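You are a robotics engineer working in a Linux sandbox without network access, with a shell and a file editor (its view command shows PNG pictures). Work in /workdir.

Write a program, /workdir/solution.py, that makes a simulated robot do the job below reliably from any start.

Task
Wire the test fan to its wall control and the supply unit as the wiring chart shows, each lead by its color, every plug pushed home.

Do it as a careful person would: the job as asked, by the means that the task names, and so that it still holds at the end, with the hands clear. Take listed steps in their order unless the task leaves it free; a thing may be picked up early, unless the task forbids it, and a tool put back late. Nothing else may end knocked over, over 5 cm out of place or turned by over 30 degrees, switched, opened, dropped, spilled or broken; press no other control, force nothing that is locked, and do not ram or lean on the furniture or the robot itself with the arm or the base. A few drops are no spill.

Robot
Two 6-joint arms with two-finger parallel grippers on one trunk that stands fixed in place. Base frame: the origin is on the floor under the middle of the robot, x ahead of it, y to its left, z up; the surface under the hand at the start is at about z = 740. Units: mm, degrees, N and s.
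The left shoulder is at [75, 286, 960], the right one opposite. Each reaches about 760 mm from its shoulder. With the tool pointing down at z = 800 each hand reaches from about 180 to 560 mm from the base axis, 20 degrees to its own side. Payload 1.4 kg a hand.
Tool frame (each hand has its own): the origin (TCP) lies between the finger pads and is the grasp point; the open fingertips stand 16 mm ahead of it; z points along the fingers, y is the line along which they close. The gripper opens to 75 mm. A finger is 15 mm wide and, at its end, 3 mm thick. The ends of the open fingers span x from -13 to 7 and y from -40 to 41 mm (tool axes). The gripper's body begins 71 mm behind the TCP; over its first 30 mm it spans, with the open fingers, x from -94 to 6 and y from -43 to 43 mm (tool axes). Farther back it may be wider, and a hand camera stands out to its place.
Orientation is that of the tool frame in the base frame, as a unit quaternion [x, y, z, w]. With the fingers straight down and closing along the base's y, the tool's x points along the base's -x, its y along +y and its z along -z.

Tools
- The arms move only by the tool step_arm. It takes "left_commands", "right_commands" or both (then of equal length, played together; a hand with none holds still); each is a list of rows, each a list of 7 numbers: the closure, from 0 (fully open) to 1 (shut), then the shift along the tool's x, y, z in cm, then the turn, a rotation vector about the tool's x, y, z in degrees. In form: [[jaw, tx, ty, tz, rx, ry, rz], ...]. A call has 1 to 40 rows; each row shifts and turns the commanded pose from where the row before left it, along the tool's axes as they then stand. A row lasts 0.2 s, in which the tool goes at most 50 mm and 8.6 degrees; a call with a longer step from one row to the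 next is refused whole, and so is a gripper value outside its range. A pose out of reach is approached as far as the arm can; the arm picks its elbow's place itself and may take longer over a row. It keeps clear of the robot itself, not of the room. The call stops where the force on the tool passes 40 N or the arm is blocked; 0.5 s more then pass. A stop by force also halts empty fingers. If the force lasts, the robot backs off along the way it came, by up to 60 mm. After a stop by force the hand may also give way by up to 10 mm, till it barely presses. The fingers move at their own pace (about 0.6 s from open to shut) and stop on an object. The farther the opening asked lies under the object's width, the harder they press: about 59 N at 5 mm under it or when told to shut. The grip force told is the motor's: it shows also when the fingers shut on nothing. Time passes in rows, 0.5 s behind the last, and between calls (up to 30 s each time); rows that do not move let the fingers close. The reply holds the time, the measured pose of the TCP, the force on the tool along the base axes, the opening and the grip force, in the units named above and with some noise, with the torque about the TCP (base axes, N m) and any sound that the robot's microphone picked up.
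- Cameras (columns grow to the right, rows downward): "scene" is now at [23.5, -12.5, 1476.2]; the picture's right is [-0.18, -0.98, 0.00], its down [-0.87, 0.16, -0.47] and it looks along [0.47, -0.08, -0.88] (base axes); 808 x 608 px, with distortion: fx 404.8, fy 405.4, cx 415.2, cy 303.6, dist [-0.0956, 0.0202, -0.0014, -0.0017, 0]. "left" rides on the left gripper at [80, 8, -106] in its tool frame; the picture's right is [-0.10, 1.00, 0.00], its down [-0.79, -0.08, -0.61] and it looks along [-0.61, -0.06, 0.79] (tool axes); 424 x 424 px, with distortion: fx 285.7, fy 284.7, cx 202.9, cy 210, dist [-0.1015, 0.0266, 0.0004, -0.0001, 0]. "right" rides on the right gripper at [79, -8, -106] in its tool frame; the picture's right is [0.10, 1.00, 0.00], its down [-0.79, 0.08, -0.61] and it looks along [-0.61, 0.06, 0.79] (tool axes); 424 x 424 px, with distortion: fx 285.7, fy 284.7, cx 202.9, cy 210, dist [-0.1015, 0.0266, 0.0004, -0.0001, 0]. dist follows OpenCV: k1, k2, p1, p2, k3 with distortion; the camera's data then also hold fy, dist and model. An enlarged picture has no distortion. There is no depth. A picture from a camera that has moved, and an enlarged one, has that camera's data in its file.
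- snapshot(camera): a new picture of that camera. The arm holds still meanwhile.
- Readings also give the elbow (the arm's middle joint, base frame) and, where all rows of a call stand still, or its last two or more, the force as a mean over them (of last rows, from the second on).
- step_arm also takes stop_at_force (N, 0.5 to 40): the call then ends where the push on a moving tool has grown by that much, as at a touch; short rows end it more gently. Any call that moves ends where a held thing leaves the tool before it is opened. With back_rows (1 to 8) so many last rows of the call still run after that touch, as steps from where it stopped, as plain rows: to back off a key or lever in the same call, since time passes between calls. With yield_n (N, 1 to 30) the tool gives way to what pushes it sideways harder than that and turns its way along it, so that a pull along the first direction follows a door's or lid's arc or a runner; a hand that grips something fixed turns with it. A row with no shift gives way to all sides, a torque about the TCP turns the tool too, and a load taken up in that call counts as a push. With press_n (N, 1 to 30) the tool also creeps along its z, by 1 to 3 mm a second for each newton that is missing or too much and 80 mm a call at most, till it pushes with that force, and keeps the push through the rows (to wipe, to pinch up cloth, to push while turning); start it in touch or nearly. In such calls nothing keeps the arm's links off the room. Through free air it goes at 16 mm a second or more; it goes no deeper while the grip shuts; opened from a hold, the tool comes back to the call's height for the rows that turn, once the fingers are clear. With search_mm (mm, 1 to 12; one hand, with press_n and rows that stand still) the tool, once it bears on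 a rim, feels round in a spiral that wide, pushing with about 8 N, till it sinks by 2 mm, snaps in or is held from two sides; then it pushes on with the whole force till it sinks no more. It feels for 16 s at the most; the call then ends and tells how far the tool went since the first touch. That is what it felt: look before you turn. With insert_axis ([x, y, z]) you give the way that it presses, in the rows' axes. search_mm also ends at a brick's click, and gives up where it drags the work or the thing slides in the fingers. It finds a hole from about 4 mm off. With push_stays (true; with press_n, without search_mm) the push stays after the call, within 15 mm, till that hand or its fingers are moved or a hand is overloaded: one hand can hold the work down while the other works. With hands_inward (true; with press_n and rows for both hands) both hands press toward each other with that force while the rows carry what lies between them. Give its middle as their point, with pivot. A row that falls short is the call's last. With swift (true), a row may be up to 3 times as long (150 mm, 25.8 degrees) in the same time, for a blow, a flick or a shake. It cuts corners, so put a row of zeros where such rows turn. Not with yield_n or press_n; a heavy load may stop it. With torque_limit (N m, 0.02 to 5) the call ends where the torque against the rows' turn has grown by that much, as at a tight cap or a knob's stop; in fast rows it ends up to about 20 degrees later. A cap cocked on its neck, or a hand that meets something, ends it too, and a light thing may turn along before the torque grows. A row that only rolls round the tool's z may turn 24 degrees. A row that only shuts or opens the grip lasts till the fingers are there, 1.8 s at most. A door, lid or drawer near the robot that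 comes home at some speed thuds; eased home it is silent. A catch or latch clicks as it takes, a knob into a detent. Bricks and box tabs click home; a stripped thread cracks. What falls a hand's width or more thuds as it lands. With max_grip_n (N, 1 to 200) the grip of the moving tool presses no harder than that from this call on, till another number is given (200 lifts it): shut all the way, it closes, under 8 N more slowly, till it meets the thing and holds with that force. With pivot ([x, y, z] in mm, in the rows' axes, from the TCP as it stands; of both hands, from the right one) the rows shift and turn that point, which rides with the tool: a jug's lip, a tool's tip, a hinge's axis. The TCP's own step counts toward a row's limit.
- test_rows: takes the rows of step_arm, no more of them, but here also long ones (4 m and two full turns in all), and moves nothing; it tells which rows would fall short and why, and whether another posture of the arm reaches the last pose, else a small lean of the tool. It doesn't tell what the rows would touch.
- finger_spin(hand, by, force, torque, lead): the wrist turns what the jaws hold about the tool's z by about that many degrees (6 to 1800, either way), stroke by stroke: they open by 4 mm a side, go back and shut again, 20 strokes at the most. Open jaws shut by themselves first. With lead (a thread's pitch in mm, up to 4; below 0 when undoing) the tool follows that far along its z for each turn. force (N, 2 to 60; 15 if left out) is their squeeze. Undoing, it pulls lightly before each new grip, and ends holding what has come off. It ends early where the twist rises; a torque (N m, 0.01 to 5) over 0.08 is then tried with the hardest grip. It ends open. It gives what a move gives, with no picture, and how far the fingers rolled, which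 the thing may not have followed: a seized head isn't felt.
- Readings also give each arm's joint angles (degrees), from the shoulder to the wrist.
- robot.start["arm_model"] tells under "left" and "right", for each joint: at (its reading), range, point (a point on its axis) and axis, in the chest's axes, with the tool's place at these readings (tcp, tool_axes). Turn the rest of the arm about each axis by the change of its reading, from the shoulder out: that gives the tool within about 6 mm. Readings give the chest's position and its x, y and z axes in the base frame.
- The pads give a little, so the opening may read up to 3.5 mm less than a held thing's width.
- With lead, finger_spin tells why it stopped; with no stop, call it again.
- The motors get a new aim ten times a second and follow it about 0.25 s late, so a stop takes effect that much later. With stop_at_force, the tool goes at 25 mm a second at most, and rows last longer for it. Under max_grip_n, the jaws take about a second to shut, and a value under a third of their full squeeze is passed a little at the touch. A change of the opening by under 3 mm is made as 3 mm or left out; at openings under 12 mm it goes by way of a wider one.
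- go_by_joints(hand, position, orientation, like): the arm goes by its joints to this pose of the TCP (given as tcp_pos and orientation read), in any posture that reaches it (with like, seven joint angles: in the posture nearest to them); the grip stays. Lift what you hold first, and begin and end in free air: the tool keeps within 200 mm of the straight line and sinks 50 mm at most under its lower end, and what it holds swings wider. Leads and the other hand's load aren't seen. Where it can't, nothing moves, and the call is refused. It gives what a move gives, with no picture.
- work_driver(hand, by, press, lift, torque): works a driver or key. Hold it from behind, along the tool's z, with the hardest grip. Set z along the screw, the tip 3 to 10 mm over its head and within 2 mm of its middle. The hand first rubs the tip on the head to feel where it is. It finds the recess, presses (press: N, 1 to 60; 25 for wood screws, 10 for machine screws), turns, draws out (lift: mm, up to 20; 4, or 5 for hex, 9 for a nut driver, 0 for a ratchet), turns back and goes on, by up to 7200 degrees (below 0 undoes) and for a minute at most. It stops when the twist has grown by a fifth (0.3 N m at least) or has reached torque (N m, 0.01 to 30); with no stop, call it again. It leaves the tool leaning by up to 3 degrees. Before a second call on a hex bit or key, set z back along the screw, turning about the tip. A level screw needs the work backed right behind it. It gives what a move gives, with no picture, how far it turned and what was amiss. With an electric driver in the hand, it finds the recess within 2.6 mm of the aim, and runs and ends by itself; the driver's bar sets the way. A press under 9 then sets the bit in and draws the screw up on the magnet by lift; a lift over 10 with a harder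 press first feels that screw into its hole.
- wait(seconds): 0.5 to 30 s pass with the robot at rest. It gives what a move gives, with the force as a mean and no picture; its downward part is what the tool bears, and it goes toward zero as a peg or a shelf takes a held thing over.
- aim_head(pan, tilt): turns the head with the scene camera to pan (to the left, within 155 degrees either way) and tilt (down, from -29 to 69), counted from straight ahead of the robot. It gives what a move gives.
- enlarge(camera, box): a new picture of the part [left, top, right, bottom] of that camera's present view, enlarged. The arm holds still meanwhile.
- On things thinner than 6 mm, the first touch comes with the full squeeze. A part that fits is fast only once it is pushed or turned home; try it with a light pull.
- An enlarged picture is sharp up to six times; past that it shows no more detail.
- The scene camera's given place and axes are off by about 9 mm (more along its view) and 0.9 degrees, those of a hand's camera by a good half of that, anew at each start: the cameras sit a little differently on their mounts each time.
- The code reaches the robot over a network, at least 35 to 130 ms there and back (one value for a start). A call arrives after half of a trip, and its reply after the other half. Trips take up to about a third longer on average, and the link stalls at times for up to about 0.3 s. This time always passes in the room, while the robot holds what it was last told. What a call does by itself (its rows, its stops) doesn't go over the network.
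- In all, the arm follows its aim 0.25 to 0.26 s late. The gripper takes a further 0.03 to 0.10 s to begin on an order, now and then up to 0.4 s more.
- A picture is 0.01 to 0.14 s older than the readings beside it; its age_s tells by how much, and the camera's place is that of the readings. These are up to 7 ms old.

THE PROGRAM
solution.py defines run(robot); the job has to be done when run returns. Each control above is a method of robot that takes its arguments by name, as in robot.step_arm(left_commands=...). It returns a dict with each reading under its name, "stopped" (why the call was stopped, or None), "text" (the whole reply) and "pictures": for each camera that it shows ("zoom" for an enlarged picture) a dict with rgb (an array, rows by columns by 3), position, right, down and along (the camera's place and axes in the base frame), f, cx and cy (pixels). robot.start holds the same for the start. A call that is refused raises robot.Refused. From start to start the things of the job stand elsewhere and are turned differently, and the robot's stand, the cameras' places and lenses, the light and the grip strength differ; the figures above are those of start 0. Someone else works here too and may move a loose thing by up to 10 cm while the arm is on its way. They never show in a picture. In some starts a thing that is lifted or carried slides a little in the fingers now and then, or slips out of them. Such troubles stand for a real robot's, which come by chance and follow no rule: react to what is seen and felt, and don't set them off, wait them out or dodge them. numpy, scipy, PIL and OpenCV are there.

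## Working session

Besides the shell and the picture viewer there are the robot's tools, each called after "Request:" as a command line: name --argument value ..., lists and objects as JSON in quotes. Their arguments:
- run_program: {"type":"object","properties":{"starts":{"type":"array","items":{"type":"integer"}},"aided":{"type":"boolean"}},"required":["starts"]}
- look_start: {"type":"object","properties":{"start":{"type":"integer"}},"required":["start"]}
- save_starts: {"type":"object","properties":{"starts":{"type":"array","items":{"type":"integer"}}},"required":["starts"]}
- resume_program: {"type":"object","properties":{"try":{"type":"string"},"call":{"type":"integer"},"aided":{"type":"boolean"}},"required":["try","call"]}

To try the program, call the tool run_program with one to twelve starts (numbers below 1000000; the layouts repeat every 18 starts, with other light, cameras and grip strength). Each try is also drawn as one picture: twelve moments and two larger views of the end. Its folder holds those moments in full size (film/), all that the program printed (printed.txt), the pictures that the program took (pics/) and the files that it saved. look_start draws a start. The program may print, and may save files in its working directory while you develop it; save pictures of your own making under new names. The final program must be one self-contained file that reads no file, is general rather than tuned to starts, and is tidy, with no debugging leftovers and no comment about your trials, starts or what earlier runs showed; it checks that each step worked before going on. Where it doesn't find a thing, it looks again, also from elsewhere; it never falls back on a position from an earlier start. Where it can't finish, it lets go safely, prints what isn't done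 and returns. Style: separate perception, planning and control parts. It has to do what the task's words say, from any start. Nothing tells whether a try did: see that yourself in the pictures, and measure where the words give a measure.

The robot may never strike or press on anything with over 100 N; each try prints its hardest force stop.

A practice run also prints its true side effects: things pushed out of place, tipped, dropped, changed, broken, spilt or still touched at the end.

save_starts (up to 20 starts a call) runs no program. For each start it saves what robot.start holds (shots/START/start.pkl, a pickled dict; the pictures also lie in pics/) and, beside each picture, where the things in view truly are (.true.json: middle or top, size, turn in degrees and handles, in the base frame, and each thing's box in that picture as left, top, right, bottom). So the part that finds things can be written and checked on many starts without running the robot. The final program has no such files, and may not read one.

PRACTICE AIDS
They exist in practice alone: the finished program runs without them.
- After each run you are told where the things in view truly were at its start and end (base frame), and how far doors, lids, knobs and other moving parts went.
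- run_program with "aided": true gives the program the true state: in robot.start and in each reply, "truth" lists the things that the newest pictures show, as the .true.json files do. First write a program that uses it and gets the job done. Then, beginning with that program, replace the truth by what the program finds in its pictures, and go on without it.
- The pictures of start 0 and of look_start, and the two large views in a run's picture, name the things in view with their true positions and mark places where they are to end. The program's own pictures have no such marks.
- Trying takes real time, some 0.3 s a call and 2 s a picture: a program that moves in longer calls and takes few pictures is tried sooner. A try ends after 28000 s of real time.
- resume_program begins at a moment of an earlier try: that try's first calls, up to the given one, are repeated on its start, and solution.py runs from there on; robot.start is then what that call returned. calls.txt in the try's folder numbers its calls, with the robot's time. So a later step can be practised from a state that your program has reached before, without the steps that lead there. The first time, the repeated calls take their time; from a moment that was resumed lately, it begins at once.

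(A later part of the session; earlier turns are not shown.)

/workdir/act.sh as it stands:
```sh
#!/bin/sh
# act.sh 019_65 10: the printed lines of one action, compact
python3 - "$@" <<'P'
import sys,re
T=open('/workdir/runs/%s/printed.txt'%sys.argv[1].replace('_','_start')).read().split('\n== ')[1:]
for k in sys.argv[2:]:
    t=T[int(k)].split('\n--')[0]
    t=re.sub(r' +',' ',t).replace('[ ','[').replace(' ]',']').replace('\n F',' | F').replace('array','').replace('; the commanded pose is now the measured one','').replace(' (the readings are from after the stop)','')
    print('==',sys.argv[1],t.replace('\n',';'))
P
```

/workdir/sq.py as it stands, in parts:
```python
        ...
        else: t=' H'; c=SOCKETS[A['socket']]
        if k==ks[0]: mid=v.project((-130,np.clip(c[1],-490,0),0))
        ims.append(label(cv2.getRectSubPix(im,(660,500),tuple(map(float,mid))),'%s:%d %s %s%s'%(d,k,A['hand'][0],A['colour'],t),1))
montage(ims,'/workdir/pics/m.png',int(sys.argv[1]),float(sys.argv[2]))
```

Request:
run_program --starts '[199,202,182,191,180,188,190,192,196,197,185,186]' --aided false

```text
start 199: the program ran to its end; ended at 924 s after 902 calls; force stops 1, the hardest at 40 N; side effects: none; picture: runs/027_start199/film.png
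truly, at the start (base frame, mm): green test lead middle [292.0, -128.0, 742.0]; green lead plug middle [264.0, 201.0, 746.0], turned -173.0 degrees; green lead plug middle [320.0, -458.0, 746.0], turned -170.0 degrees; white test lead middle [338.0, -72.0, 742.0]; white lead plug middle [315.0, 218.0, 746.0], turned -24.0 degrees; white lead plug middle [364.0, -362.0, 746.0], turned -168.0 degrees; red test lead middle [361.0, 69.0, 743.0]; red lead plug middle [449.0, 284.0, 746.0], turned 175.0 degrees; red lead plug middle [193.0, -78.0, 717.0], turned 9.0 degrees; black test lead middle [366.0, -203.0, 746.0]; black lead plug middle [256.0, -35.0, 752.0], turned -175.0 degrees; black lead plug middle [479.0, -369.0, 746.0], turned 34.0 degrees; blue test lead middle [435.0, -24.0, 744.0]; blue lead plug middle [365.0, 163.0, 746.0], turned -159.0 degrees; blue lead plug middle [462.0, -221.0, 746.0], turned 1.0 degrees; wiring chart middle [672.0, -13.0, 873.0], turned -91.0 degrees
truly, at the end (base frame, mm): green test lead middle [358.0, -52.0, 759.0]; green lead plug middle [483.0, 184.0, 785.0], turned 91.0 degrees; green lead plug middle [483.0, -285.0, 785.0], turned 89.0 degrees; white test lead middle [364.0, -38.0, 757.0]; white lead plug middle [483.0, 145.0, 785.0], turned -92.0 degrees; white lead plug middle [483.0, -205.0, 785.0], turned -90.0 degrees; red test lead middle [390.0, -87.0, 768.0]; red lead plug middle [483.0, -25.0, 785.0], turned -89.0 degrees; red lead plug middle [483.0, -245.0, 785.0], turned 89.0 degrees; black test lead middle [389.0, 20.0, 767.0]; black lead plug middle [483.0, 105.0, 785.0], turned -88.0 degrees; black lead plug middle [483.0, 15.0, 785.0], turned 94.0 degrees; blue test lead middle [377.0, -117.0,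 761.0]; blue lead plug middle [483.0, -65.0, 785.0], turned 91.0 degrees; blue lead plug middle [483.0, -165.0, 785.0], turned 88.0 degrees

start 202: the program ran to its end; ended at 923 s after 945 calls; force stops 0; side effects: none; picture: runs/027_start202/film.png
truly, at the start (base frame, mm): green test lead middle [376.0, -298.0, 742.0]; green lead plug middle [623.0, -77.0, 746.0], turned -49.0 degrees; white test lead middle [457.0, -198.0, 744.0]; white lead plug middle [684.0, -18.0, 746.0], turned 127.0 degrees; white lead plug middle [218.0, -361.0, 746.0], turned -53.0 degrees; red test lead middle [358.0, -235.0, 745.0]; red lead plug middle [545.0, -87.0, 746.0], turned -61.0 degrees; red lead plug middle [206.0, -419.0, 746.0], turned 143.0 degrees; black test lead middle [360.0, -379.0, 743.0]; black lead plug middle [537.0, -288.0, 746.0], turned -67.0 degrees; black lead plug middle [201.0, -499.0, 746.0], turned 126.0 degrees; blue test lead middle [501.0, -285.0, 743.0]; blue lead plug middle [643.0, -145.0, 746.0], turned 143.0 degrees; blue lead plug middle [369.0, -434.0, 746.0], turned -147.0 degrees; wiring chart middle [693.0, -452.0, 873.0], turned -149.0 degrees
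truly, at the end (base frame, mm): green test lead middle [397.0, -263.0, 755.0]; green lead plug middle [649.0, -175.0, 785.0], turned -136.0 degrees; green lead plug middle [317.0, -508.0, 785.0], turned -134.0 degrees; white test lead middle [401.0, -246.0, 762.0]; white lead plug middle [621.0, -204.0, 785.0], turned -137.0 degrees; white lead plug middle [373.0, -451.0, 785.0], turned -135.0 degrees; red test lead middle [342.0, -317.0, 762.0]; red lead plug middle [501.0, -324.0, 785.0], turned 44.0 degrees; red lead plug middle [345.0, -479.0, 785.0], turned 45.0 degrees; black test lead middle [478.0, -197.0, 764.0]; black lead plug middle [593.0, -232.0, 785.0], turned 45.0 degrees; black lead plug middle [529.0, -296.0, 785.0], turned -134.0 degrees; blue test lead middle [365.0, -308.0, 768.0]; blue lead plug middle [472.0, -352.0, 785.0], turned 45.0 degrees; blue lead plug middle [402.0, -423.0, 785.0], turned 45.0 degrees

start 182: the program ran to its end; ended at 902 s after 861 calls; force stops 0; side effects: none; picture: runs/027_start182/film.png
truly, at the start (base frame, mm): green test lead middle [284.0, -27.0, 742.0]; green lead plug middle [265.0, 303.0, 746.0], turned -175.0 degrees; green lead plug middle [302.0, -358.0, 746.0], turned -174.0 degrees; white test lead middle [345.0, -13.0, 742.0]; white lead plug middle [323.0, 277.0, 746.0], turned -160.0 degrees; white lead plug middle [368.0, -303.0, 746.0], turned -172.0 degrees; red test lead middle [427.0, 134.0, 743.0]; red lead plug middle [388.0, 371.0, 746.0], turned 4.0 degrees; red lead plug middle [467.0, -104.0, 746.0], turned -160.0 degrees; black test lead middle [383.0, -7.0, 743.0]; black lead plug middle [400.0, 194.0, 746.0], turned -10.0 degrees; black lead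 plug middle [367.0, -207.0, 746.0], turned -10.0 degrees; blue test lead middle [479.0, 186.0, 743.0]; blue lead plug middle [478.0, 387.0, 746.0], turned -172.0 degrees; blue lead plug middle [478.0, -15.0, 746.0], turned -6.0 degrees; wiring chart middle [686.0, -16.0, 873.0], turned -86.0 degrees
truly, at the end (base frame, mm): green test lead middle [357.0, 46.0, 759.0]; green lead plug middle [483.0, 285.0, 785.0], turned 91.0 degrees; green lead plug middle [483.0, -185.0, 785.0], turned 89.0 degrees; white test lead middle [359.0, 71.0, 759.0]; white lead plug middle [483.0, 245.0, 785.0], turned -90.0 degrees; white lead plug middle [483.0, -105.0, 785.0], turned -89.0 degrees; red test lead middle [398.0, 11.0, 761.0]; red lead plug middle [483.0, 75.0, 785.0], turned -91.0 degrees; red lead plug middle [483.0, -145.0, 784.0], turned 90.0 degrees; black test lead middle [390.0, 137.0, 766.0]; black lead plug middle [483.0, 115.0, 785.0], turned -128.0 degrees; black lead plug middle [483.0, 205.0, 785.0], turned 90.0 degrees; blue test lead middle [377.0, -15.0, 763.0]; blue lead plug middle [483.0, 35.0, 785.0], turned -99.0 degrees; blue lead plug middle [483.0, -65.0, 785.0], turned 72.0 degrees

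start 191: the program ran to its end; ended at 834 s after 865 calls; force stops 2, the hardest at 40 N; side effects: none; picture: runs/027_start191/film.png
truly, at the start (base frame, mm): green test lead middle [425.0, 55.0, 743.0]; green lead plug middle [429.0, 382.0, 746.0], turned -3.0 degrees; green lead plug middle [415.0, -270.0, 746.0], turned 172.0 degrees; white test lead middle [362.0, 37.0, 742.0]; white lead plug middle [359.0, 328.0, 746.0], turned -158.0 degrees; white lead plug middle [366.0, -254.0, 746.0], turned -177.0 degrees; red test lead middle [424.0, 56.0, 743.0]; red lead plug middle [444.0, 293.0, 746.0], turned -6.0 degrees; red lead plug middle [399.0, -180.0, 746.0], turned 0.0 degrees; black test lead middle [486.0, -7.0, 745.0]; black lead plug middle [453.0, 192.0, 746.0], turned 10.0 degrees; black lead plug middle [518.0, -204.0, 746.0], turned -170.0 degrees; blue test lead middle [502.0, 0.0, 745.0]; blue lead plug middle [490.0, 198.0, 746.0], turned 13.0 degrees; blue lead plug middle [490.0, -200.0, 747.0], turned 165.0 degrees
truly, at the end (base frame, mm): green test lead middle [413.0, 61.0, 757.0]; green lead plug middle [533.0, 285.0, 785.0], turned 90.0 degrees; green lead plug middle [533.0, -184.0, 785.0], turned 90.0 degrees; white test lead middle [408.0, 66.0, 759.0]; white lead plug middle [533.0, 245.0, 785.0], turned 91.0 degrees; white lead plug middle [533.0, -105.0, 785.0], turned -90.0 degrees; red test lead middle [421.0, -25.0, 763.0]; red lead plug middle [533.0, 75.0, 785.0], turned -90.0 degrees; red lead plug middle [533.0, -145.0, 785.0], turned -89.0 degrees; black test lead middle [440.0, 123.0, 765.0]; black lead plug middle [533.0, 205.0, 785.0], turned 91.0 degrees; black lead plug middle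 [533.0, 115.0, 785.0], turned 90.0 degrees; blue test lead middle [430.0, -5.0, 767.0]; blue lead plug middle [533.0, 35.0, 785.0], turned 90.0 degrees; blue lead plug middle [533.0, -65.0, 785.0], turned -86.0 degrees

start 180: the program ran to its end; ended at 829 s after 855 calls; force stops 2, the hardest at 40 N; side effects: none; picture: runs/027_start180/film.png
truly, at the start (base frame, mm): green test lead middle [273.0, -79.0, 742.0]; green lead plug middle [279.0, 252.0, 746.0], turned -179.0 degrees; green lead plug middle [270.0, -410.0, 746.0], turned -176.0 degrees; white test lead middle [352.0, -181.0, 742.0]; white lead plug middle [319.0, 108.0, 746.0], turned -6.0 degrees; white lead plug middle [390.0, -470.0, 746.0], turned -171.0 degrees; red test lead middle [342.0, -12.0, 743.0]; red lead plug middle [344.0, 226.0, 746.0], turned 2.0 degrees; red lead plug middle [280.0, -238.0, 746.0], turned 149.0 degrees; black test lead middle [402.0, -228.0, 743.0]; black lead plug middle [395.0, -28.0, 746.0], turned -16.0 degrees; black lead plug middle [426.0, -427.0, 746.0], turned -1.0 degrees; blue test lead middle [412.0, -52.0, 744.0]; blue lead plug middle [434.0, 142.0, 746.0], turned -174.0 degrees; blue lead plug middle [311.0, -217.0, 746.0], turned -29.0 degrees; wiring chart middle [698.0, -150.0, 873.0], turned -89.0 degrees
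truly, at the end (base frame, mm): green test lead middle [357.0, -98.0, 758.0]; green lead plug middle [483.0, 135.0, 785.0], turned -92.0 degrees; green lead plug middle [483.0, -335.0, 785.0], turned 88.0 degrees; white test lead middle [358.0, -88.0, 759.0]; white lead plug middle [483.0, 95.0, 785.0], turned 117.0 degrees; white lead plug middle [483.0, -255.0, 785.0], turned -89.0 degrees; red test lead middle [368.0, -178.0, 758.0]; red lead plug middle [483.0, -75.0, 785.0], turned 91.0 degrees; red lead plug middle [483.0, -295.0, 785.0], turned -77.0 degrees; black test lead middle [380.0, -5.0, 763.0]; black lead plug middle [483.0, 55.0, 785.0], turned 91.0 degrees; black lead plug middle [483.0, -35.0, 785.0], turned -89.0 degrees; blue test lead middle [376.0, -157.0, 768.0]; blue lead plug middle [483.0, -115.0, 785.0], turned 91.0 degrees; blue lead plug middle [482.0, -215.0, 785.0], turned 88.0 degrees

start 188: the program ran to its end; ended at 776 s after 783 calls; force stops 1, the hardest at 40 N; side effects: none; picture: runs/027_start188/film.png
truly, at the start (base frame, mm): green test lead middle [273.0, 60.0, 742.0]; green lead plug middle [269.0, 391.0, 746.0], turned -178.0 degrees; green lead plug middle [276.0, -271.0, 746.0], turned -176.0 degrees; white test lead middle [401.0, -35.0, 743.0]; white lead plug middle [389.0, 253.0, 746.0], turned 180.0 degrees; white lead plug middle [416.0, -322.0, 746.0], turned 8.0 degrees; red test lead middle [329.0, 80.0, 743.0]; red lead plug middle [309.0, 320.0, 746.0], turned -2.0 degrees; red lead plug middle [350.0, -160.0, 746.0], turned -161.0 degrees; black test lead middle [371.0, -74.0, 743.0]; black lead plug middle [363.0, 127.0, 746.0], turned -4.0 degrees; black lead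 plug middle [379.0, -274.0, 746.0], turned -4.0 degrees; blue test lead middle [435.0, -52.0, 744.0]; blue lead plug middle [477.0, 141.0, 746.0], turned 158.0 degrees; blue lead plug middle [436.0, -251.0, 746.0], turned 3.0 degrees; wiring chart middle [715.0, -4.0, 873.0], turned -102.0 degrees
truly, at the end (base frame, mm): green test lead middle [356.0, 0.0, 759.0]; green lead plug middle [483.0, 235.0, 785.0], turned 91.0 degrees; green lead plug middle [483.0, -234.0, 785.0], turned 88.0 degrees; white test lead middle [366.0, 3.0, 760.0]; white lead plug middle [483.0, 195.0, 785.0], turned 90.0 degrees; white lead plug middle [483.0, -155.0, 785.0], turned 90.0 degrees; red test lead middle [369.0, -81.0, 763.0]; red lead plug middle [483.0, 25.0, 785.0], turned -102.0 degrees; red lead plug middle [483.0, -195.0, 785.0], turned -88.0 degrees; black test lead middle [379.0, 99.0, 765.0]; black lead plug middle [483.0, 155.0, 785.0], turned 90.0 degrees; black lead plug middle [483.0, 65.0, 785.0], turned 90.0 degrees; blue test lead middle [377.0, -59.0, 764.0]; blue lead plug middle [483.0, -15.0, 785.0], turned 93.0 degrees; blue lead plug middle [483.0, -115.0, 785.0], turned -16.0 degrees

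start 190: the program ran to its end; ended at 924 s after 871 calls; force stops 3, the hardest at 40 N; side effects: none; picture: runs/027_start190/film.png
truly, at the start (base frame, mm): green test lead middle [355.0, 46.0, 742.0]; green lead plug middle [382.0, 376.0, 746.0], turned 177.0 degrees; green lead plug middle [328.0, -284.0, 746.0], turned -177.0 degrees; white test lead middle [405.0, -109.0, 743.0]; white lead plug middle [351.0, 175.0, 746.0], turned -180.0 degrees; white lead plug middle [452.0, -394.0, 746.0], turned 3.0 degrees; red test lead middle [432.0, 10.0, 743.0]; red lead plug middle [439.0, 249.0, 746.0], turned -12.0 degrees; red lead plug middle [385.0, -223.0, 746.0], turned 159.0 degrees; black test lead middle [497.0, -72.0, 743.0]; black lead plug middle [514.0, 129.0, 746.0], turned -10.0 degrees; black lead plug middle [480.0, -272.0, 746.0], turned -10.0 degrees; blue test lead middle [490.0, 96.0, 743.0]; blue lead plug middle [521.0, 295.0, 746.0], turned 179.0 degrees; blue lead plug middle [457.0, -102.0, 746.0], turned -16.0 degrees; wiring chart middle [722.0, -70.0, 873.0], turned -90.0 degrees
truly, at the end (base frame, mm): green test lead middle [409.0, 6.0, 761.0]; green lead plug middle [533.0, 235.0, 785.0], turned 91.0 degrees; green lead plug middle [533.0, -235.0, 785.0], turned 87.0 degrees; white test lead middle [416.0, -6.0, 761.0]; white lead plug middle [533.0, 195.0, 785.0], turned -90.0 degrees; white lead plug middle [533.0, -155.0, 785.0], turned -89.0 degrees; red test lead middle [422.0, -64.0, 763.0]; red lead plug middle [533.0, 25.0, 785.0], turned -91.0 degrees; red lead plug middle [533.0, -195.0, 785.0], turned -90.0 degrees; black test lead middle [431.0, 109.0, 762.0]; black lead plug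 middle [533.0, 155.0, 785.0], turned 89.0 degrees; black lead plug middle [533.0, 65.0, 785.0], turned 90.0 degrees; blue test lead middle [427.0, -56.0, 764.0]; blue lead plug middle [533.0, -15.0, 785.0], turned -95.0 degrees; blue lead plug middle [533.0, -115.0, 785.0], turned -88.0 degrees

start 192: the program ran to its end; ended at 872 s after 823 calls; force stops 1, the hardest at 40 N; side effects: none; picture: runs/027_start192/film.png
truly, at the start (base frame, mm): green test lead middle [278.0, -57.0, 742.0]; green lead plug middle [284.0, 274.0, 746.0], turned -179.0 degrees; green lead plug middle [273.0, -388.0, 746.0], turned -178.0 degrees; white test lead middle [312.0, 56.0, 742.0]; white lead plug middle [331.0, 347.0, 746.0], turned -165.0 degrees; white lead plug middle [293.0, -234.0, 746.0], turned 179.0 degrees; red test lead middle [381.0, 101.0, 743.0]; red lead plug middle [411.0, 340.0, 746.0], turned -11.0 degrees; red lead plug middle [352.0, -138.0, 746.0], turned 179.0 degrees; black test lead middle [472.0, 54.0, 743.0]; black lead plug middle [478.0, 254.0, 746.0], turned -7.0 degrees; black lead plug middle [466.0, -147.0, 746.0], turned -7.0 degrees; blue test lead middle [428.0, -27.0, 743.0]; blue lead plug middle [412.0, 174.0, 746.0], turned -168.0 degrees; blue lead plug middle [443.0, -227.0, 746.0], turned -1.0 degrees; wiring chart middle [692.0, -16.0, 873.0], turned -80.0 degrees
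truly, at the end (base frame, mm): green test lead middle [357.0, 6.0, 758.0]; green lead plug middle [483.0, 235.0, 785.0], turned -91.0 degrees; green lead plug middle [483.0, -234.0, 785.0], turned 87.0 degrees; white test lead middle [358.0, 20.0, 760.0]; white lead plug middle [483.0, 195.0, 785.0], turned 90.0 degrees; white lead plug middle [483.0, -155.0, 785.0], turned 90.0 degrees; red test lead middle [367.0, -78.0, 761.0]; red lead plug middle [483.0, 25.0, 785.0], turned -91.0 degrees; red lead plug middle [483.0, -195.0, 785.0], turned -90.0 degrees; black test lead middle [379.0, 103.0, 763.0]; black lead plug middle [483.0, 155.0, 785.0], turned 92.0 degrees; black lead plug middle [483.0, 65.0, 785.0], turned 89.0 degrees; blue test lead middle [378.0, -73.0, 764.0]; blue lead plug middle [483.0, -15.0, 785.0], turned 92.0 degrees; blue lead plug middle [483.0, -115.0, 785.0], turned 89.0 degrees

start 196: the program ran to its end; ended at 931 s after 948 calls; force stops 4, the hardest at 40 N; side effects: none; picture: runs/027_start196/film.png
truly, at the start (base frame, mm): green test lead middle [355.0, 8.0, 742.0]; green lead plug middle [310.0, 336.0, 746.0], turned -170.0 degrees; green lead plug middle [400.0, -320.0, 746.0], turned -169.0 degrees; white test lead middle [396.0, -45.0, 742.0]; white lead plug middle [355.0, 243.0, 746.0], turned -151.0 degrees; white lead plug middle [438.0, -333.0, 746.0], turned -169.0 degrees; red test lead middle [446.0, -21.0, 743.0]; red lead plug middle [400.0, 215.0, 746.0], turned 6.0 degrees; red lead plug middle [493.0, -258.0, 746.0], turned -158.0 degrees; black test lead middle [494.0, -88.0, 743.0]; black lead plug middle [433.0, 104.0, 746.0], turned 10.0 degrees; black lead plug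 middle [555.0, -279.0, 746.0], turned 15.0 degrees; blue test lead middle [499.0, 161.0, 743.0]; blue lead plug middle [480.0, 360.0, 746.0], turned -156.0 degrees; blue lead plug middle [574.0, -17.0, 749.0], turned -66.0 degrees
truly, at the end (base frame, mm): green test lead middle [409.0, 40.0, 758.0]; green lead plug middle [533.0, 285.0, 785.0], turned 91.0 degrees; green lead plug middle [533.0, -185.0, 785.0], turned 89.0 degrees; white test lead middle [412.0, 57.0, 759.0]; white lead plug middle [533.0, 245.0, 785.0], turned -89.0 degrees; white lead plug middle [533.0, -105.0, 785.0], turned -89.0 degrees; red test lead middle [419.0, -35.0, 760.0]; red lead plug middle [533.0, 75.0, 785.0], turned 90.0 degrees; red lead plug middle [533.0, -145.0, 785.0], turned -90.0 degrees; black test lead middle [444.0, 118.0, 760.0]; black lead plug middle [533.0, 205.0, 785.0], turned 92.0 degrees; black lead plug middle [533.0, 115.0, 785.0], turned -72.0 degrees; blue test lead middle [427.0, -14.0, 764.0]; blue lead plug middle [533.0, 35.0, 785.0], turned -91.0 degrees; blue lead plug middle [533.0, -65.0, 785.0], turned -89.0 degrees

start 197: the program ran to its end; ended at 833 s after 816 calls; force stops 3, the hardest at 40 N; side effects: none; picture: runs/027_start197/film.png
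truly, at the start (base frame, mm): green test lead middle [368.0, -71.0, 742.0]; green lead plug middle [333.0, 257.0, 746.0], turned -171.0 degrees; green lead plug middle [404.0, -399.0, 746.0], turned 3.0 degrees; white test lead middle [385.0, -54.0, 743.0]; white lead plug middle [380.0, 235.0, 746.0], turned -1.0 degrees; white lead plug middle [376.0, -342.0, 746.0], turned 177.0 degrees; red test lead middle [416.0, 29.0, 743.0]; red lead plug middle [424.0, 270.0, 746.0], turned -8.0 degrees; red lead plug middle [410.0, -212.0, 746.0], turned -167.0 degrees; black test lead middle [491.0, -150.0, 743.0]; black lead plug middle [531.0, 46.0, 746.0], turned -7.0 degrees; black lead plug middle [454.0, -345.0, 746.0], turned -5.0 degrees; blue test lead middle [475.0, -92.0, 743.0]; blue lead plug middle [453.0, 108.0, 746.0], turned -174.0 degrees; blue lead plug middle [498.0, -291.0, 746.0], turned 4.0 degrees
truly, at the end (base frame, mm): green test lead middle [411.0, -93.0, 756.0]; green lead plug middle [533.0, 135.0, 785.0], turned -90.0 degrees; green lead plug middle [533.0, -334.0, 785.0], turned 88.0 degrees; white test lead middle [408.0, -83.0, 761.0]; white lead plug middle [533.0, 95.0, 785.0], turned -91.0 degrees; white lead plug middle [533.0, -255.0, 785.0], turned -89.0 degrees; red test lead middle [416.0, -184.0, 760.0]; red lead plug middle [533.0, -75.0, 785.0], turned 91.0 degrees; red lead plug middle [533.0, -295.0, 785.0], turned 24.0 degrees; black test lead middle [440.0, 39.0, 764.0]; black lead plug middle [533.0, -35.0, 785.0], turned 90.0 degrees; black lead plug middle [533.0, 55.0, 785.0], turned 90.0 degrees; blue test lead middle [427.0, -164.0, 769.0]; blue lead plug middle [533.0, -115.0, 785.0], turned 90.0 degrees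; blue lead plug middle [533.0, -215.0, 785.0], turned 90.0 degrees

start 185: the program ran to its end; ended at 1055 s after 951 calls; force stops 3, the hardest at 40 N; side effects: none; picture: runs/027_start185/film.png
truly, at the start (base frame, mm): green test lead middle [413.0, 7.0, 742.0]; green lead plug middle [399.0, 334.0, 746.0], turned -179.0 degrees; green lead plug middle [438.0, -321.0, 746.0], turned -177.0 degrees; white test lead middle [367.0, 9.0, 742.0]; white lead plug middle [364.0, 300.0, 746.0], turned -160.0 degrees; white lead plug middle [371.0, -282.0, 746.0], turned -177.0 degrees; red test lead middle [422.0, 73.0, 746.0]; red lead plug middle [464.0, 311.0, 746.0], turned -7.0 degrees; red lead plug middle [393.0, -166.0, 746.0], turned 178.0 degrees; black test lead middle [473.0, -99.0, 743.0]; black lead plug middle [398.0, 87.0, 746.0], turned 78.0 degrees; black lead plug middle [530.0, -292.0, 746.0], turned 11.0 degrees; blue test lead middle [510.0, 118.0, 743.0]; blue lead plug middle [496.0, 319.0, 746.0], turned -169.0 degrees; blue lead plug middle [523.0, -82.0, 746.0], turned -2.0 degrees
truly, at the end (base frame, mm): green test lead middle [414.0, -1.0, 756.0]; green lead plug middle [533.0, 235.0, 785.0], turned 91.0 degrees; green lead plug middle [533.0, -235.0, 785.0], turned 91.0 degrees; white test lead middle [407.0, 20.0, 759.0]; white lead plug middle [533.0, 195.0, 785.0], turned 90.0 degrees; white lead plug middle [533.0, -155.0, 785.0], turned 89.0 degrees; red test lead middle [419.0, -71.0, 762.0]; red lead plug middle [533.0, 25.0, 785.0], turned 89.0 degrees; red lead plug middle [533.0, -195.0, 785.0], turned 90.0 degrees; black test lead middle [436.0, 81.0, 763.0]; black lead plug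 middle [533.0, 155.0, 785.0], turned 91.0 degrees; black lead plug middle [533.0, 65.0, 785.0], turned 77.0 degrees; blue test lead middle [426.0, -55.0, 766.0]; blue lead plug middle [533.0, -15.0, 785.0], turned 91.0 degrees; blue lead plug middle [533.0, -115.0, 785.0], turned -89.0 degrees

start 186: the program ran to its end; ended at 1523 s after 1323 calls; force stops 1, the hardest at 40 N; side effects: none; picture: runs/027_start186/film.png
truly, at the start (base frame, mm): green test lead middle [328.0, -42.0, 742.0]; green lead plug middle [283.0, 286.0, 746.0], turned -170.0 degrees; green lead plug middle [372.0, -370.0, 746.0], turned -169.0 degrees; white test lead middle [420.0, 36.0, 743.0]; white lead plug middle [389.0, 321.0, 746.0], turned 1.0 degrees; white lead plug middle [476.0, -247.0, 746.0], turned -179.0 degrees; red test lead middle [382.0, 18.0, 744.0]; red lead plug middle [354.0, 250.0, 746.0], turned -1.0 degrees; black test lead middle [449.0, -26.0, 743.0]; black lead plug middle [479.0, 171.0, 746.0], turned -3.0 degrees; black lead plug middle [415.0, -221.0, 746.0], turned -7.0 degrees; blue test lead middle [433.0, 183.0, 745.0]; blue lead plug middle [471.0, 379.0, 746.0], turned 174.0 degrees; blue lead plug middle [352.0, 1.0, 746.0], turned -26.0 degrees
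truly, at the end (base frame, mm): green test lead middle [361.0, 47.0, 757.0]; green lead plug middle [483.0, 285.0, 785.0], turned 90.0 degrees; green lead plug middle [483.0, -185.0, 785.0], turned 89.0 degrees; white test lead middle [304.0, -12.0, 753.0]; white lead plug middle [361.0, 73.0, 756.0], turned -121.0 degrees; white lead plug middle [483.0, -105.0, 785.0], turned -89.0 degrees; red test lead middle [375.0, -9.0, 767.0]; red lead plug middle [483.0, 75.0, 785.0], turned 88.0 degrees; red lead plug middle [483.0, -145.0, 785.0], turned -64.0 degrees; black test lead middle [390.0, 126.0, 772.0]; black lead plug middle [483.0, 115.0, 785.0], turned 89.0 degrees; black lead plug middle [483.0, 205.0, 785.0], turned -90.0 degrees; blue test lead middle [390.0, 12.0, 766.0]; blue lead plug middle [483.0, -65.0, 785.0], turned 94.0 degrees; blue lead plug middle [483.0, 35.0, 785.0], turned 96.0 degrees
```

```bash
cd /workdir; cat > smm.sh <<'E'
#!/bin/sh
cd /workdir; python3 sm.py "$@" | sed 's/<[a-z]* force on the tool passed[^>]*>/<40N>/g; s/ [0-9]*N [0-9]*N ok/ ok/g' | cut -c1-1700
E
chmod +x smm.sh; ./smm.sh 027
```

```text
## 027_start180 | 0/29 ~l-blue | 1/58 l5 22N <40N> ok | 2/129 ~r-blue | 3/156 r6 ok | 4/238 r3 <40N> NOT 11.9 | 5/323 [{3: 0.5}]Hl3 ok | 6/357 r2 ok | 7/426 ~r-red | 8/453 r4 ok | 9/524 r8 ok | 10/585 r7 ok | 11/657 r1 ok | 12/727 r0 ok | 13/796 r9 ok <All ten plugs are home>
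## 027_start182 | 0/31 ~l-blue | 1/61 ~l-blue | 2/90 ~r-blue | 3/118 l6 ok | 4/179 l5 ok | 5/243 r3 ok | 6/304 ~l-black | 7/333 r2 ok | 8/399 l4 ok | 9/468 ~r-red | 10/497 l8 ok | 11/562 r1 ok | 12/627 l7 ok | 13/690 r9 ok | 14/775 ~l-green | 15/803 l0 ok <All ten plugs are home>
## 027_start185 | 0/33 ~r-blue | 1/62 l6 18N <40N> ok | 2/128 [blue:337S?]~l-blue <UNSEEN> | 3/140 [blue:337S?]~l-blue | 4/168 r5 <40N> NOT 10.5 | 5/246 [{5: 4.5}]Hr5 ok | 6/274 ~r-black | 7/303 r3 ok | 8/372 ~r-black | 9/403 r2 ok | 10/476 l4 ok | 11/552 ~r-red | 12/582 r8 ok | 13/644 l1 ok | 14/716 ~r-white | 15/745 l7 22N <40N> ok | 16/817 l0 ok | 17/888 r9 ok <All ten plugs are home>
## 027_start186 | 0/31 ~l-blue | 1/59 l6 ok | 2/123 ~r-blue | 3/156 ~r-blue | 4/184 l5 ok | 5/245 ~r-black | 6/274 ~l-black | 7/303 r3 ok | 8/369 ~r-black | 9/398 ~l-black | 10/426 l2 ok | 11/493 ~r-red | 12/524 l8 ok | 13/602 ~l-red | 14/631 ~r-red | 15/660 ~r-red | 16/690 ~r-red | 17/719 r4 22N <40N> ok | 18/790 ~r-white | 19/819 r7 ok | 20/883 ~r-white <UNSEEN> | 21/895 ~l-white <UNSEEN> | 22/907 ~r-white <While carrying a lead: the cord has come taut> | 23/937 ~l-white <fingers missed the white lead> | 24/956 ~l-white | 25/984 ~l-white <While carrying a lead: the cord has come taut> | 26/1017 [white:519S?]~l-white | 27/1047 r1 <no plug shows between the fingers> | 28/1068 r1 <no plug shows between the fingers> | 29/1099 r9 ok | 30/1164 ~l-green | 31/1194 l0 ok | 32/1264 ~r-white | 33/1297 l1 <cord has come taut>
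## 027_start188 | 0/31 ~l-blue | 1/59 r5 ok | 2/122 r6 ok | 3/184 ~l-black | 4/212 l3 ok | 5/280 r2 ok | 6/348 ~r-red | 7/375 r4 ok | 8/440 l8 ok | 9/509 r7 ok | 10/584 r1 ok | 11/648 l0 ok | 12/715 l9 22N <40N> ok <All ten plugs are home>
## 027_start190 | 0/31 l6 <left arm was blocked> NOT 12.1 | 1/104 [{6: 0.5}]Hr6 NOT 12.6 | 2/141 l5 ok | 3/208 ~l-black | 4/236 r3 18N <40N> ok | 5/322 l2 ok | 6/396 ~r-red | 7/425 ~l-red | 8/453 l4 ok | 9/514 l8 15N <40N> ok | 10/585 r7 ok | 11/645 ~r-white | 12/675 r1 20N <40N> ok | 13/744 l0 ok | 14/806 l9 ok <All ten plugs are home>
## 027_start191 | 0/31 ~r-blue | 1/60 r6 ok | 2/128 r5 ok | 3/194 r3 ok | 4/271 ~l-black | 5/300 r2 ok | 6/358 l8 26N <40N> ok | 7/438 l4 ok | 8/503 l7 ok | 9/578 l1 ok | 10/654 l0 ok | 11/723 ~r-green | 12/753 r9 <right arm was blocked> NOT 2.3 | 13/828 [{9: 5.5}]Hl9 <40N> ok <All ten plugs are home>
## 027_start192 | 0/31 r5 ok | 1/95 r6 ok | 2/167 ~l-black | 3/197 l3 ok | 4/262 ~l-black | 5/290 l2 ok | 6/354 l4 ok | 7/420 ~r-red | 8/446 l8 20N <40N> ok | 9/512 l1 ok | 10/574 ~l-white | 11/600 l7 ok | 12/660 r0 ok | 13/736 ~r-green | 14/765 r9 ok <All ten plugs are home>
## 027_start196 | 0/32 ~l-blue | 1/62 l6 ok | 2/120 l5 ok | 3/183 ~r-black | 4/211 r3 18N <40N> ok | 5/282 r2 24N <40N> ok | 6/352 ~r-red | 7/383 r8 ok | 8/445 r4 <no plug shows between the fingers> | 9/472 ~l-red <While carrying a lead: the cord has come taut> | 10/507 r4 <no plug shows between the fingers> | 11/526 ~r-red | 12/560 l4 ok | 13/627 r7 ok | 14/710 r1 15N <40N> ok | 15/775 r9 18N <40N> ok | 16/844 ~l-green | 17/873 l0 ok <All ten plugs are home>
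## 027_start197 | 0/31 r5 ok | 1/99 r6 ok | 2/168 ~r-black | 3/199 r3 ok | 4/261 r2 22N <40N> ok | 5/340 ~l-red | 6/370 r4 ok | 7/434 ~r-red | 8/463 r8 ok | 9/528 ~r-white | 10/557 r1 ok | 11/616 r7 24N <40N> ok | 12/686 r0 15N <40N> ok | 13/750 r9 ok <All ten plugs are home>
## 027_start199 | 0/31 [red:406p?]~l-black | 1/58 [red:394p?]~l-red | 2/87 r5 ok | 3/150 ~r-blue | 4/179 r6 ok | 5/238 ~r-black | 6/267 r3 ok | 7/349 [white:539p?]r2 ok | 8/413 l4 ok | 9/486 ~r-red | 10/515 l8 22N <40N> ok | 11/593 r1 ok | 12/656 r7 ok | 13/735 r9 ok | 14/812 ~l-green | 15/839 r0 ok <All ten plugs are home>
## 027_start202 | 0/22 [black:362p?]~r-black | 1/52 r3 ok | 2/128 r2 ok | 3/188 ~r-blue | 4/217 r5 ok | 5/284 r6 ok | 6/345 ~r-red | 7/374 r8 ok | 8/441 r4 ok | 9/517 ~r-white | 10/548 [green:514p?]~r-white | 11/578 r7 ok | 12/664 [green:514p?]r1 ok | 13/743 [green:514p?]~r-green | 14/772 [green:518p?]r0 ok | 15/845 [green:556S?]~r-green | 16/875 r9 ok <All ten plugs are home>
```

```bash
cd /workdir; ./act.sh 027_180 3 | cut -c1-2500; grep gaps runs/027_start180/printed.txt | tail -9 | awk '{printf "%s ",$8}'; sed -i 's/if k==ks\[0\]: mid=v.project((-130,np.clip(c\[1\],-490,0),0))/if k==ks[0]: mid=v.project((-130,float(os.environ.get("Y",np.clip(c[1],-490,0))),0))/; s/(660,500)/(int(os.environ.get("W",660)),500)/' sq.py; Y=-250 W=900 python3 sq.py 3 .68 027_186:18,19,20,22,23,24,25,26,27,28,32,33
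```

```text
== 027_180 156 t196 PlugIn right blue ->6 roll -50 from [-163. -539.] -84; 159 sight (([-3.5, -1.4, 0.]), ([0., 0., -1.])); 161 sight (([0.8, -2.8, 0.]), ([0., 0., -0.])); 165 touch z 1.4 lag -7.5; 166 in hand [-1.5 -0.2 -0.4] [-0. 2. -0.7]; width 10.9; 167 learn 4 [8.4 1.3 -1.2] [0. 0. 0.]; 175 learn 0.5 [-1.2 -2. 0.7] [-0.3 0.1 0.4]; 176 in hand [-2.5 -0.2 0.1] [-0. 2.6 0.7]; 178 in hand [-2.1 -0.2 0.] [-0. 2.3 0.5]; 179 d -16.3 [1.5 1.6] rear [0.6 4.5] lag 3; 181 d -12.8 [-0.2 0.3] rear [-0.9 2.5] lag 2; 183 d -9.0 [0.1 -0.7] rear [-0.4 0.8] lag 2; 185 d -5.6 [-0.1 0.5] rear [-0.4 1.1] lag 2; 187 d -3.3 [-0.1 -0.2] rear [-0.2 0.] lag 2; 189 d -1.0 [0.5 0.5] rear [0.6 0.3] lag 2; 191 d 0.3 [0. 0.4] rear [0.1 -0.1] lag 2; 193 d 1.5 [-0. 0.5] rear [-0. -0.2] lag 4; 195 d 2.0 [-0.1 0.6] rear [-0.3 -0.1] lag 5; 197 d 2.6 [-0.1 0.7] rear [-0.4 -0.2] lag 7 | F [4.5 0.1 -0.6] ; 199 d 2.8 [-0.1 0.6] rear [0.2 -0.3] lag 13 | F [4.5 0.2 -1.2] ; 201 d 2.8 [-0.1 0.8] rear [0.2 0.] lag 12 | F [4.5 0.2 -1.8] ; 203 d 2.6 [-0.1 0.8] rear [0.3 0.] lag 10 | F [4.5 0.3 -2.4] ; 205 d 2.7 [-0.1 0.7] rear [0.1 0.] lag 8 | F [4.5 0.5 -3.] ; 207 d 2.8 [-0.1 0.7] rear [0.2 0.] lag 7 | F [4.5 0.5 -3.6] ; 209 d 2.7 [-0.2 0.7] rear [0.2 -0.1] lag 5 | F [9. 0. 0.] ; 211 d 5.5 [-0.3 1.3] rear [0.2 0.] lag 32 | F [12. 0. 0.] ; 213 d 6.2 [-0.4 1.4] rear [0.1 0.] lag 44 | F [15. 0. 0.] ; 215 d 6.7 [-0.4 1.5] rear [-0.1 -0.] lag 55 | F [18. 0. 0.] ; 217 d 7.3 [-0.5 1.6] rear [-0.2 0.1] lag 64 | F [20. 0. 0.] ; 219 d 7.5 [-0.5 1.7] rear [-0.3 0.1] lag 71 | F [22. 0. 0.] ; 221 d 8.3 [-0.5 1.9] rear [-0.2 0.2] lag 77 | F [24. 0. 0.] ; 223 d 10.5 [-0.7 2.4] rear [-0.2 0.1] lag 82 | F [26. 0. 0.] SNAP | F [28. 0. 0.] SNAP; LEFT 6 snapped; gaps - - - - - -1.5 -1.5 - - -
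-2.0 -2.0 -2.0 -2.0 -2.0 -2.0 -2.0 -2.0 -2.0 
```

View /workdir/pics/m.png

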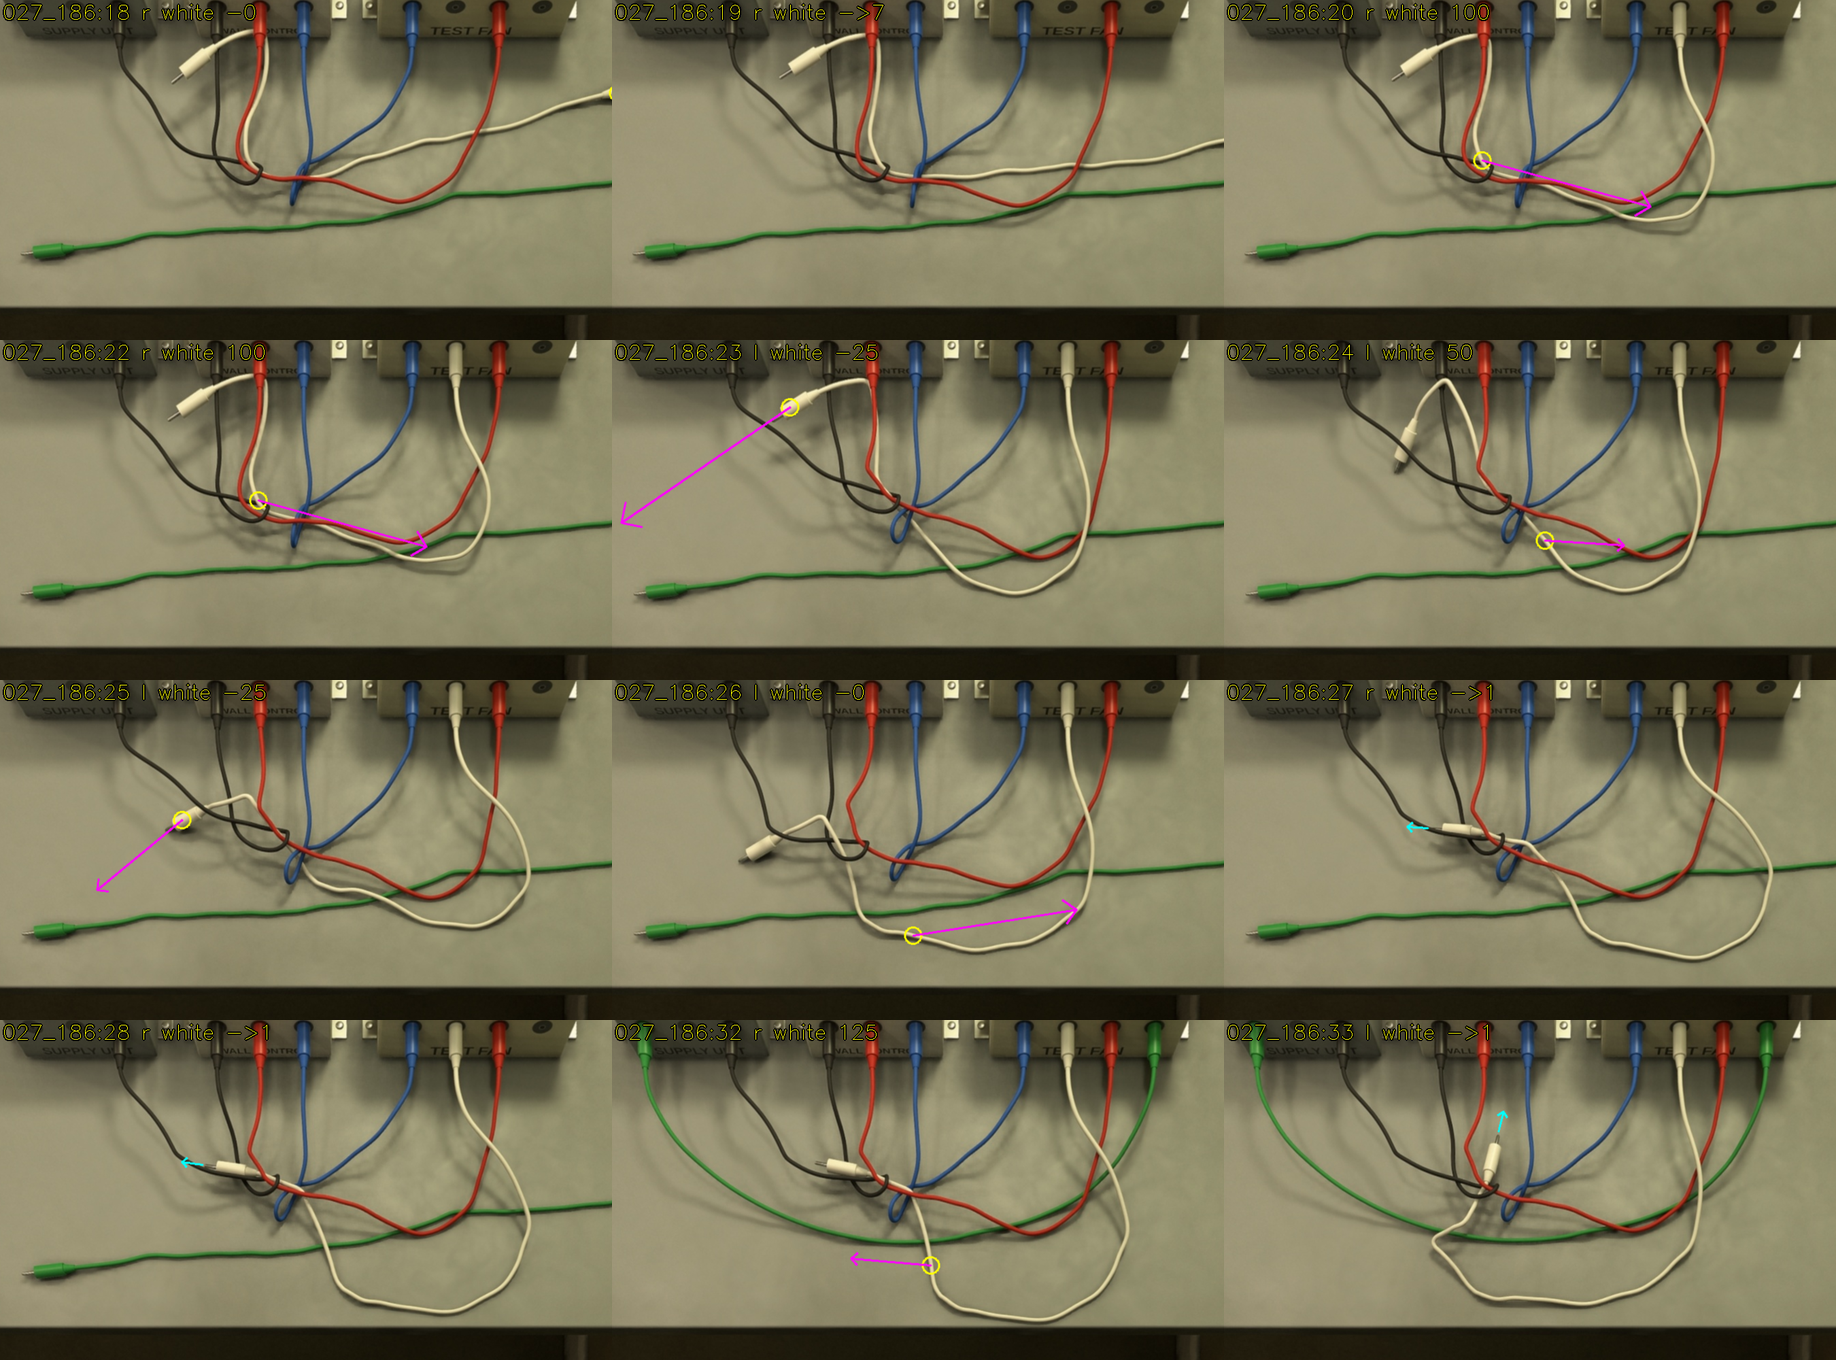

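```bash
cd /workdir && Y=-250 W=1000 python3 sq.py 3 .62 027_186:5,6,7,8,9,10,11,13,14,15,16,17
```

```text
(no output)
```

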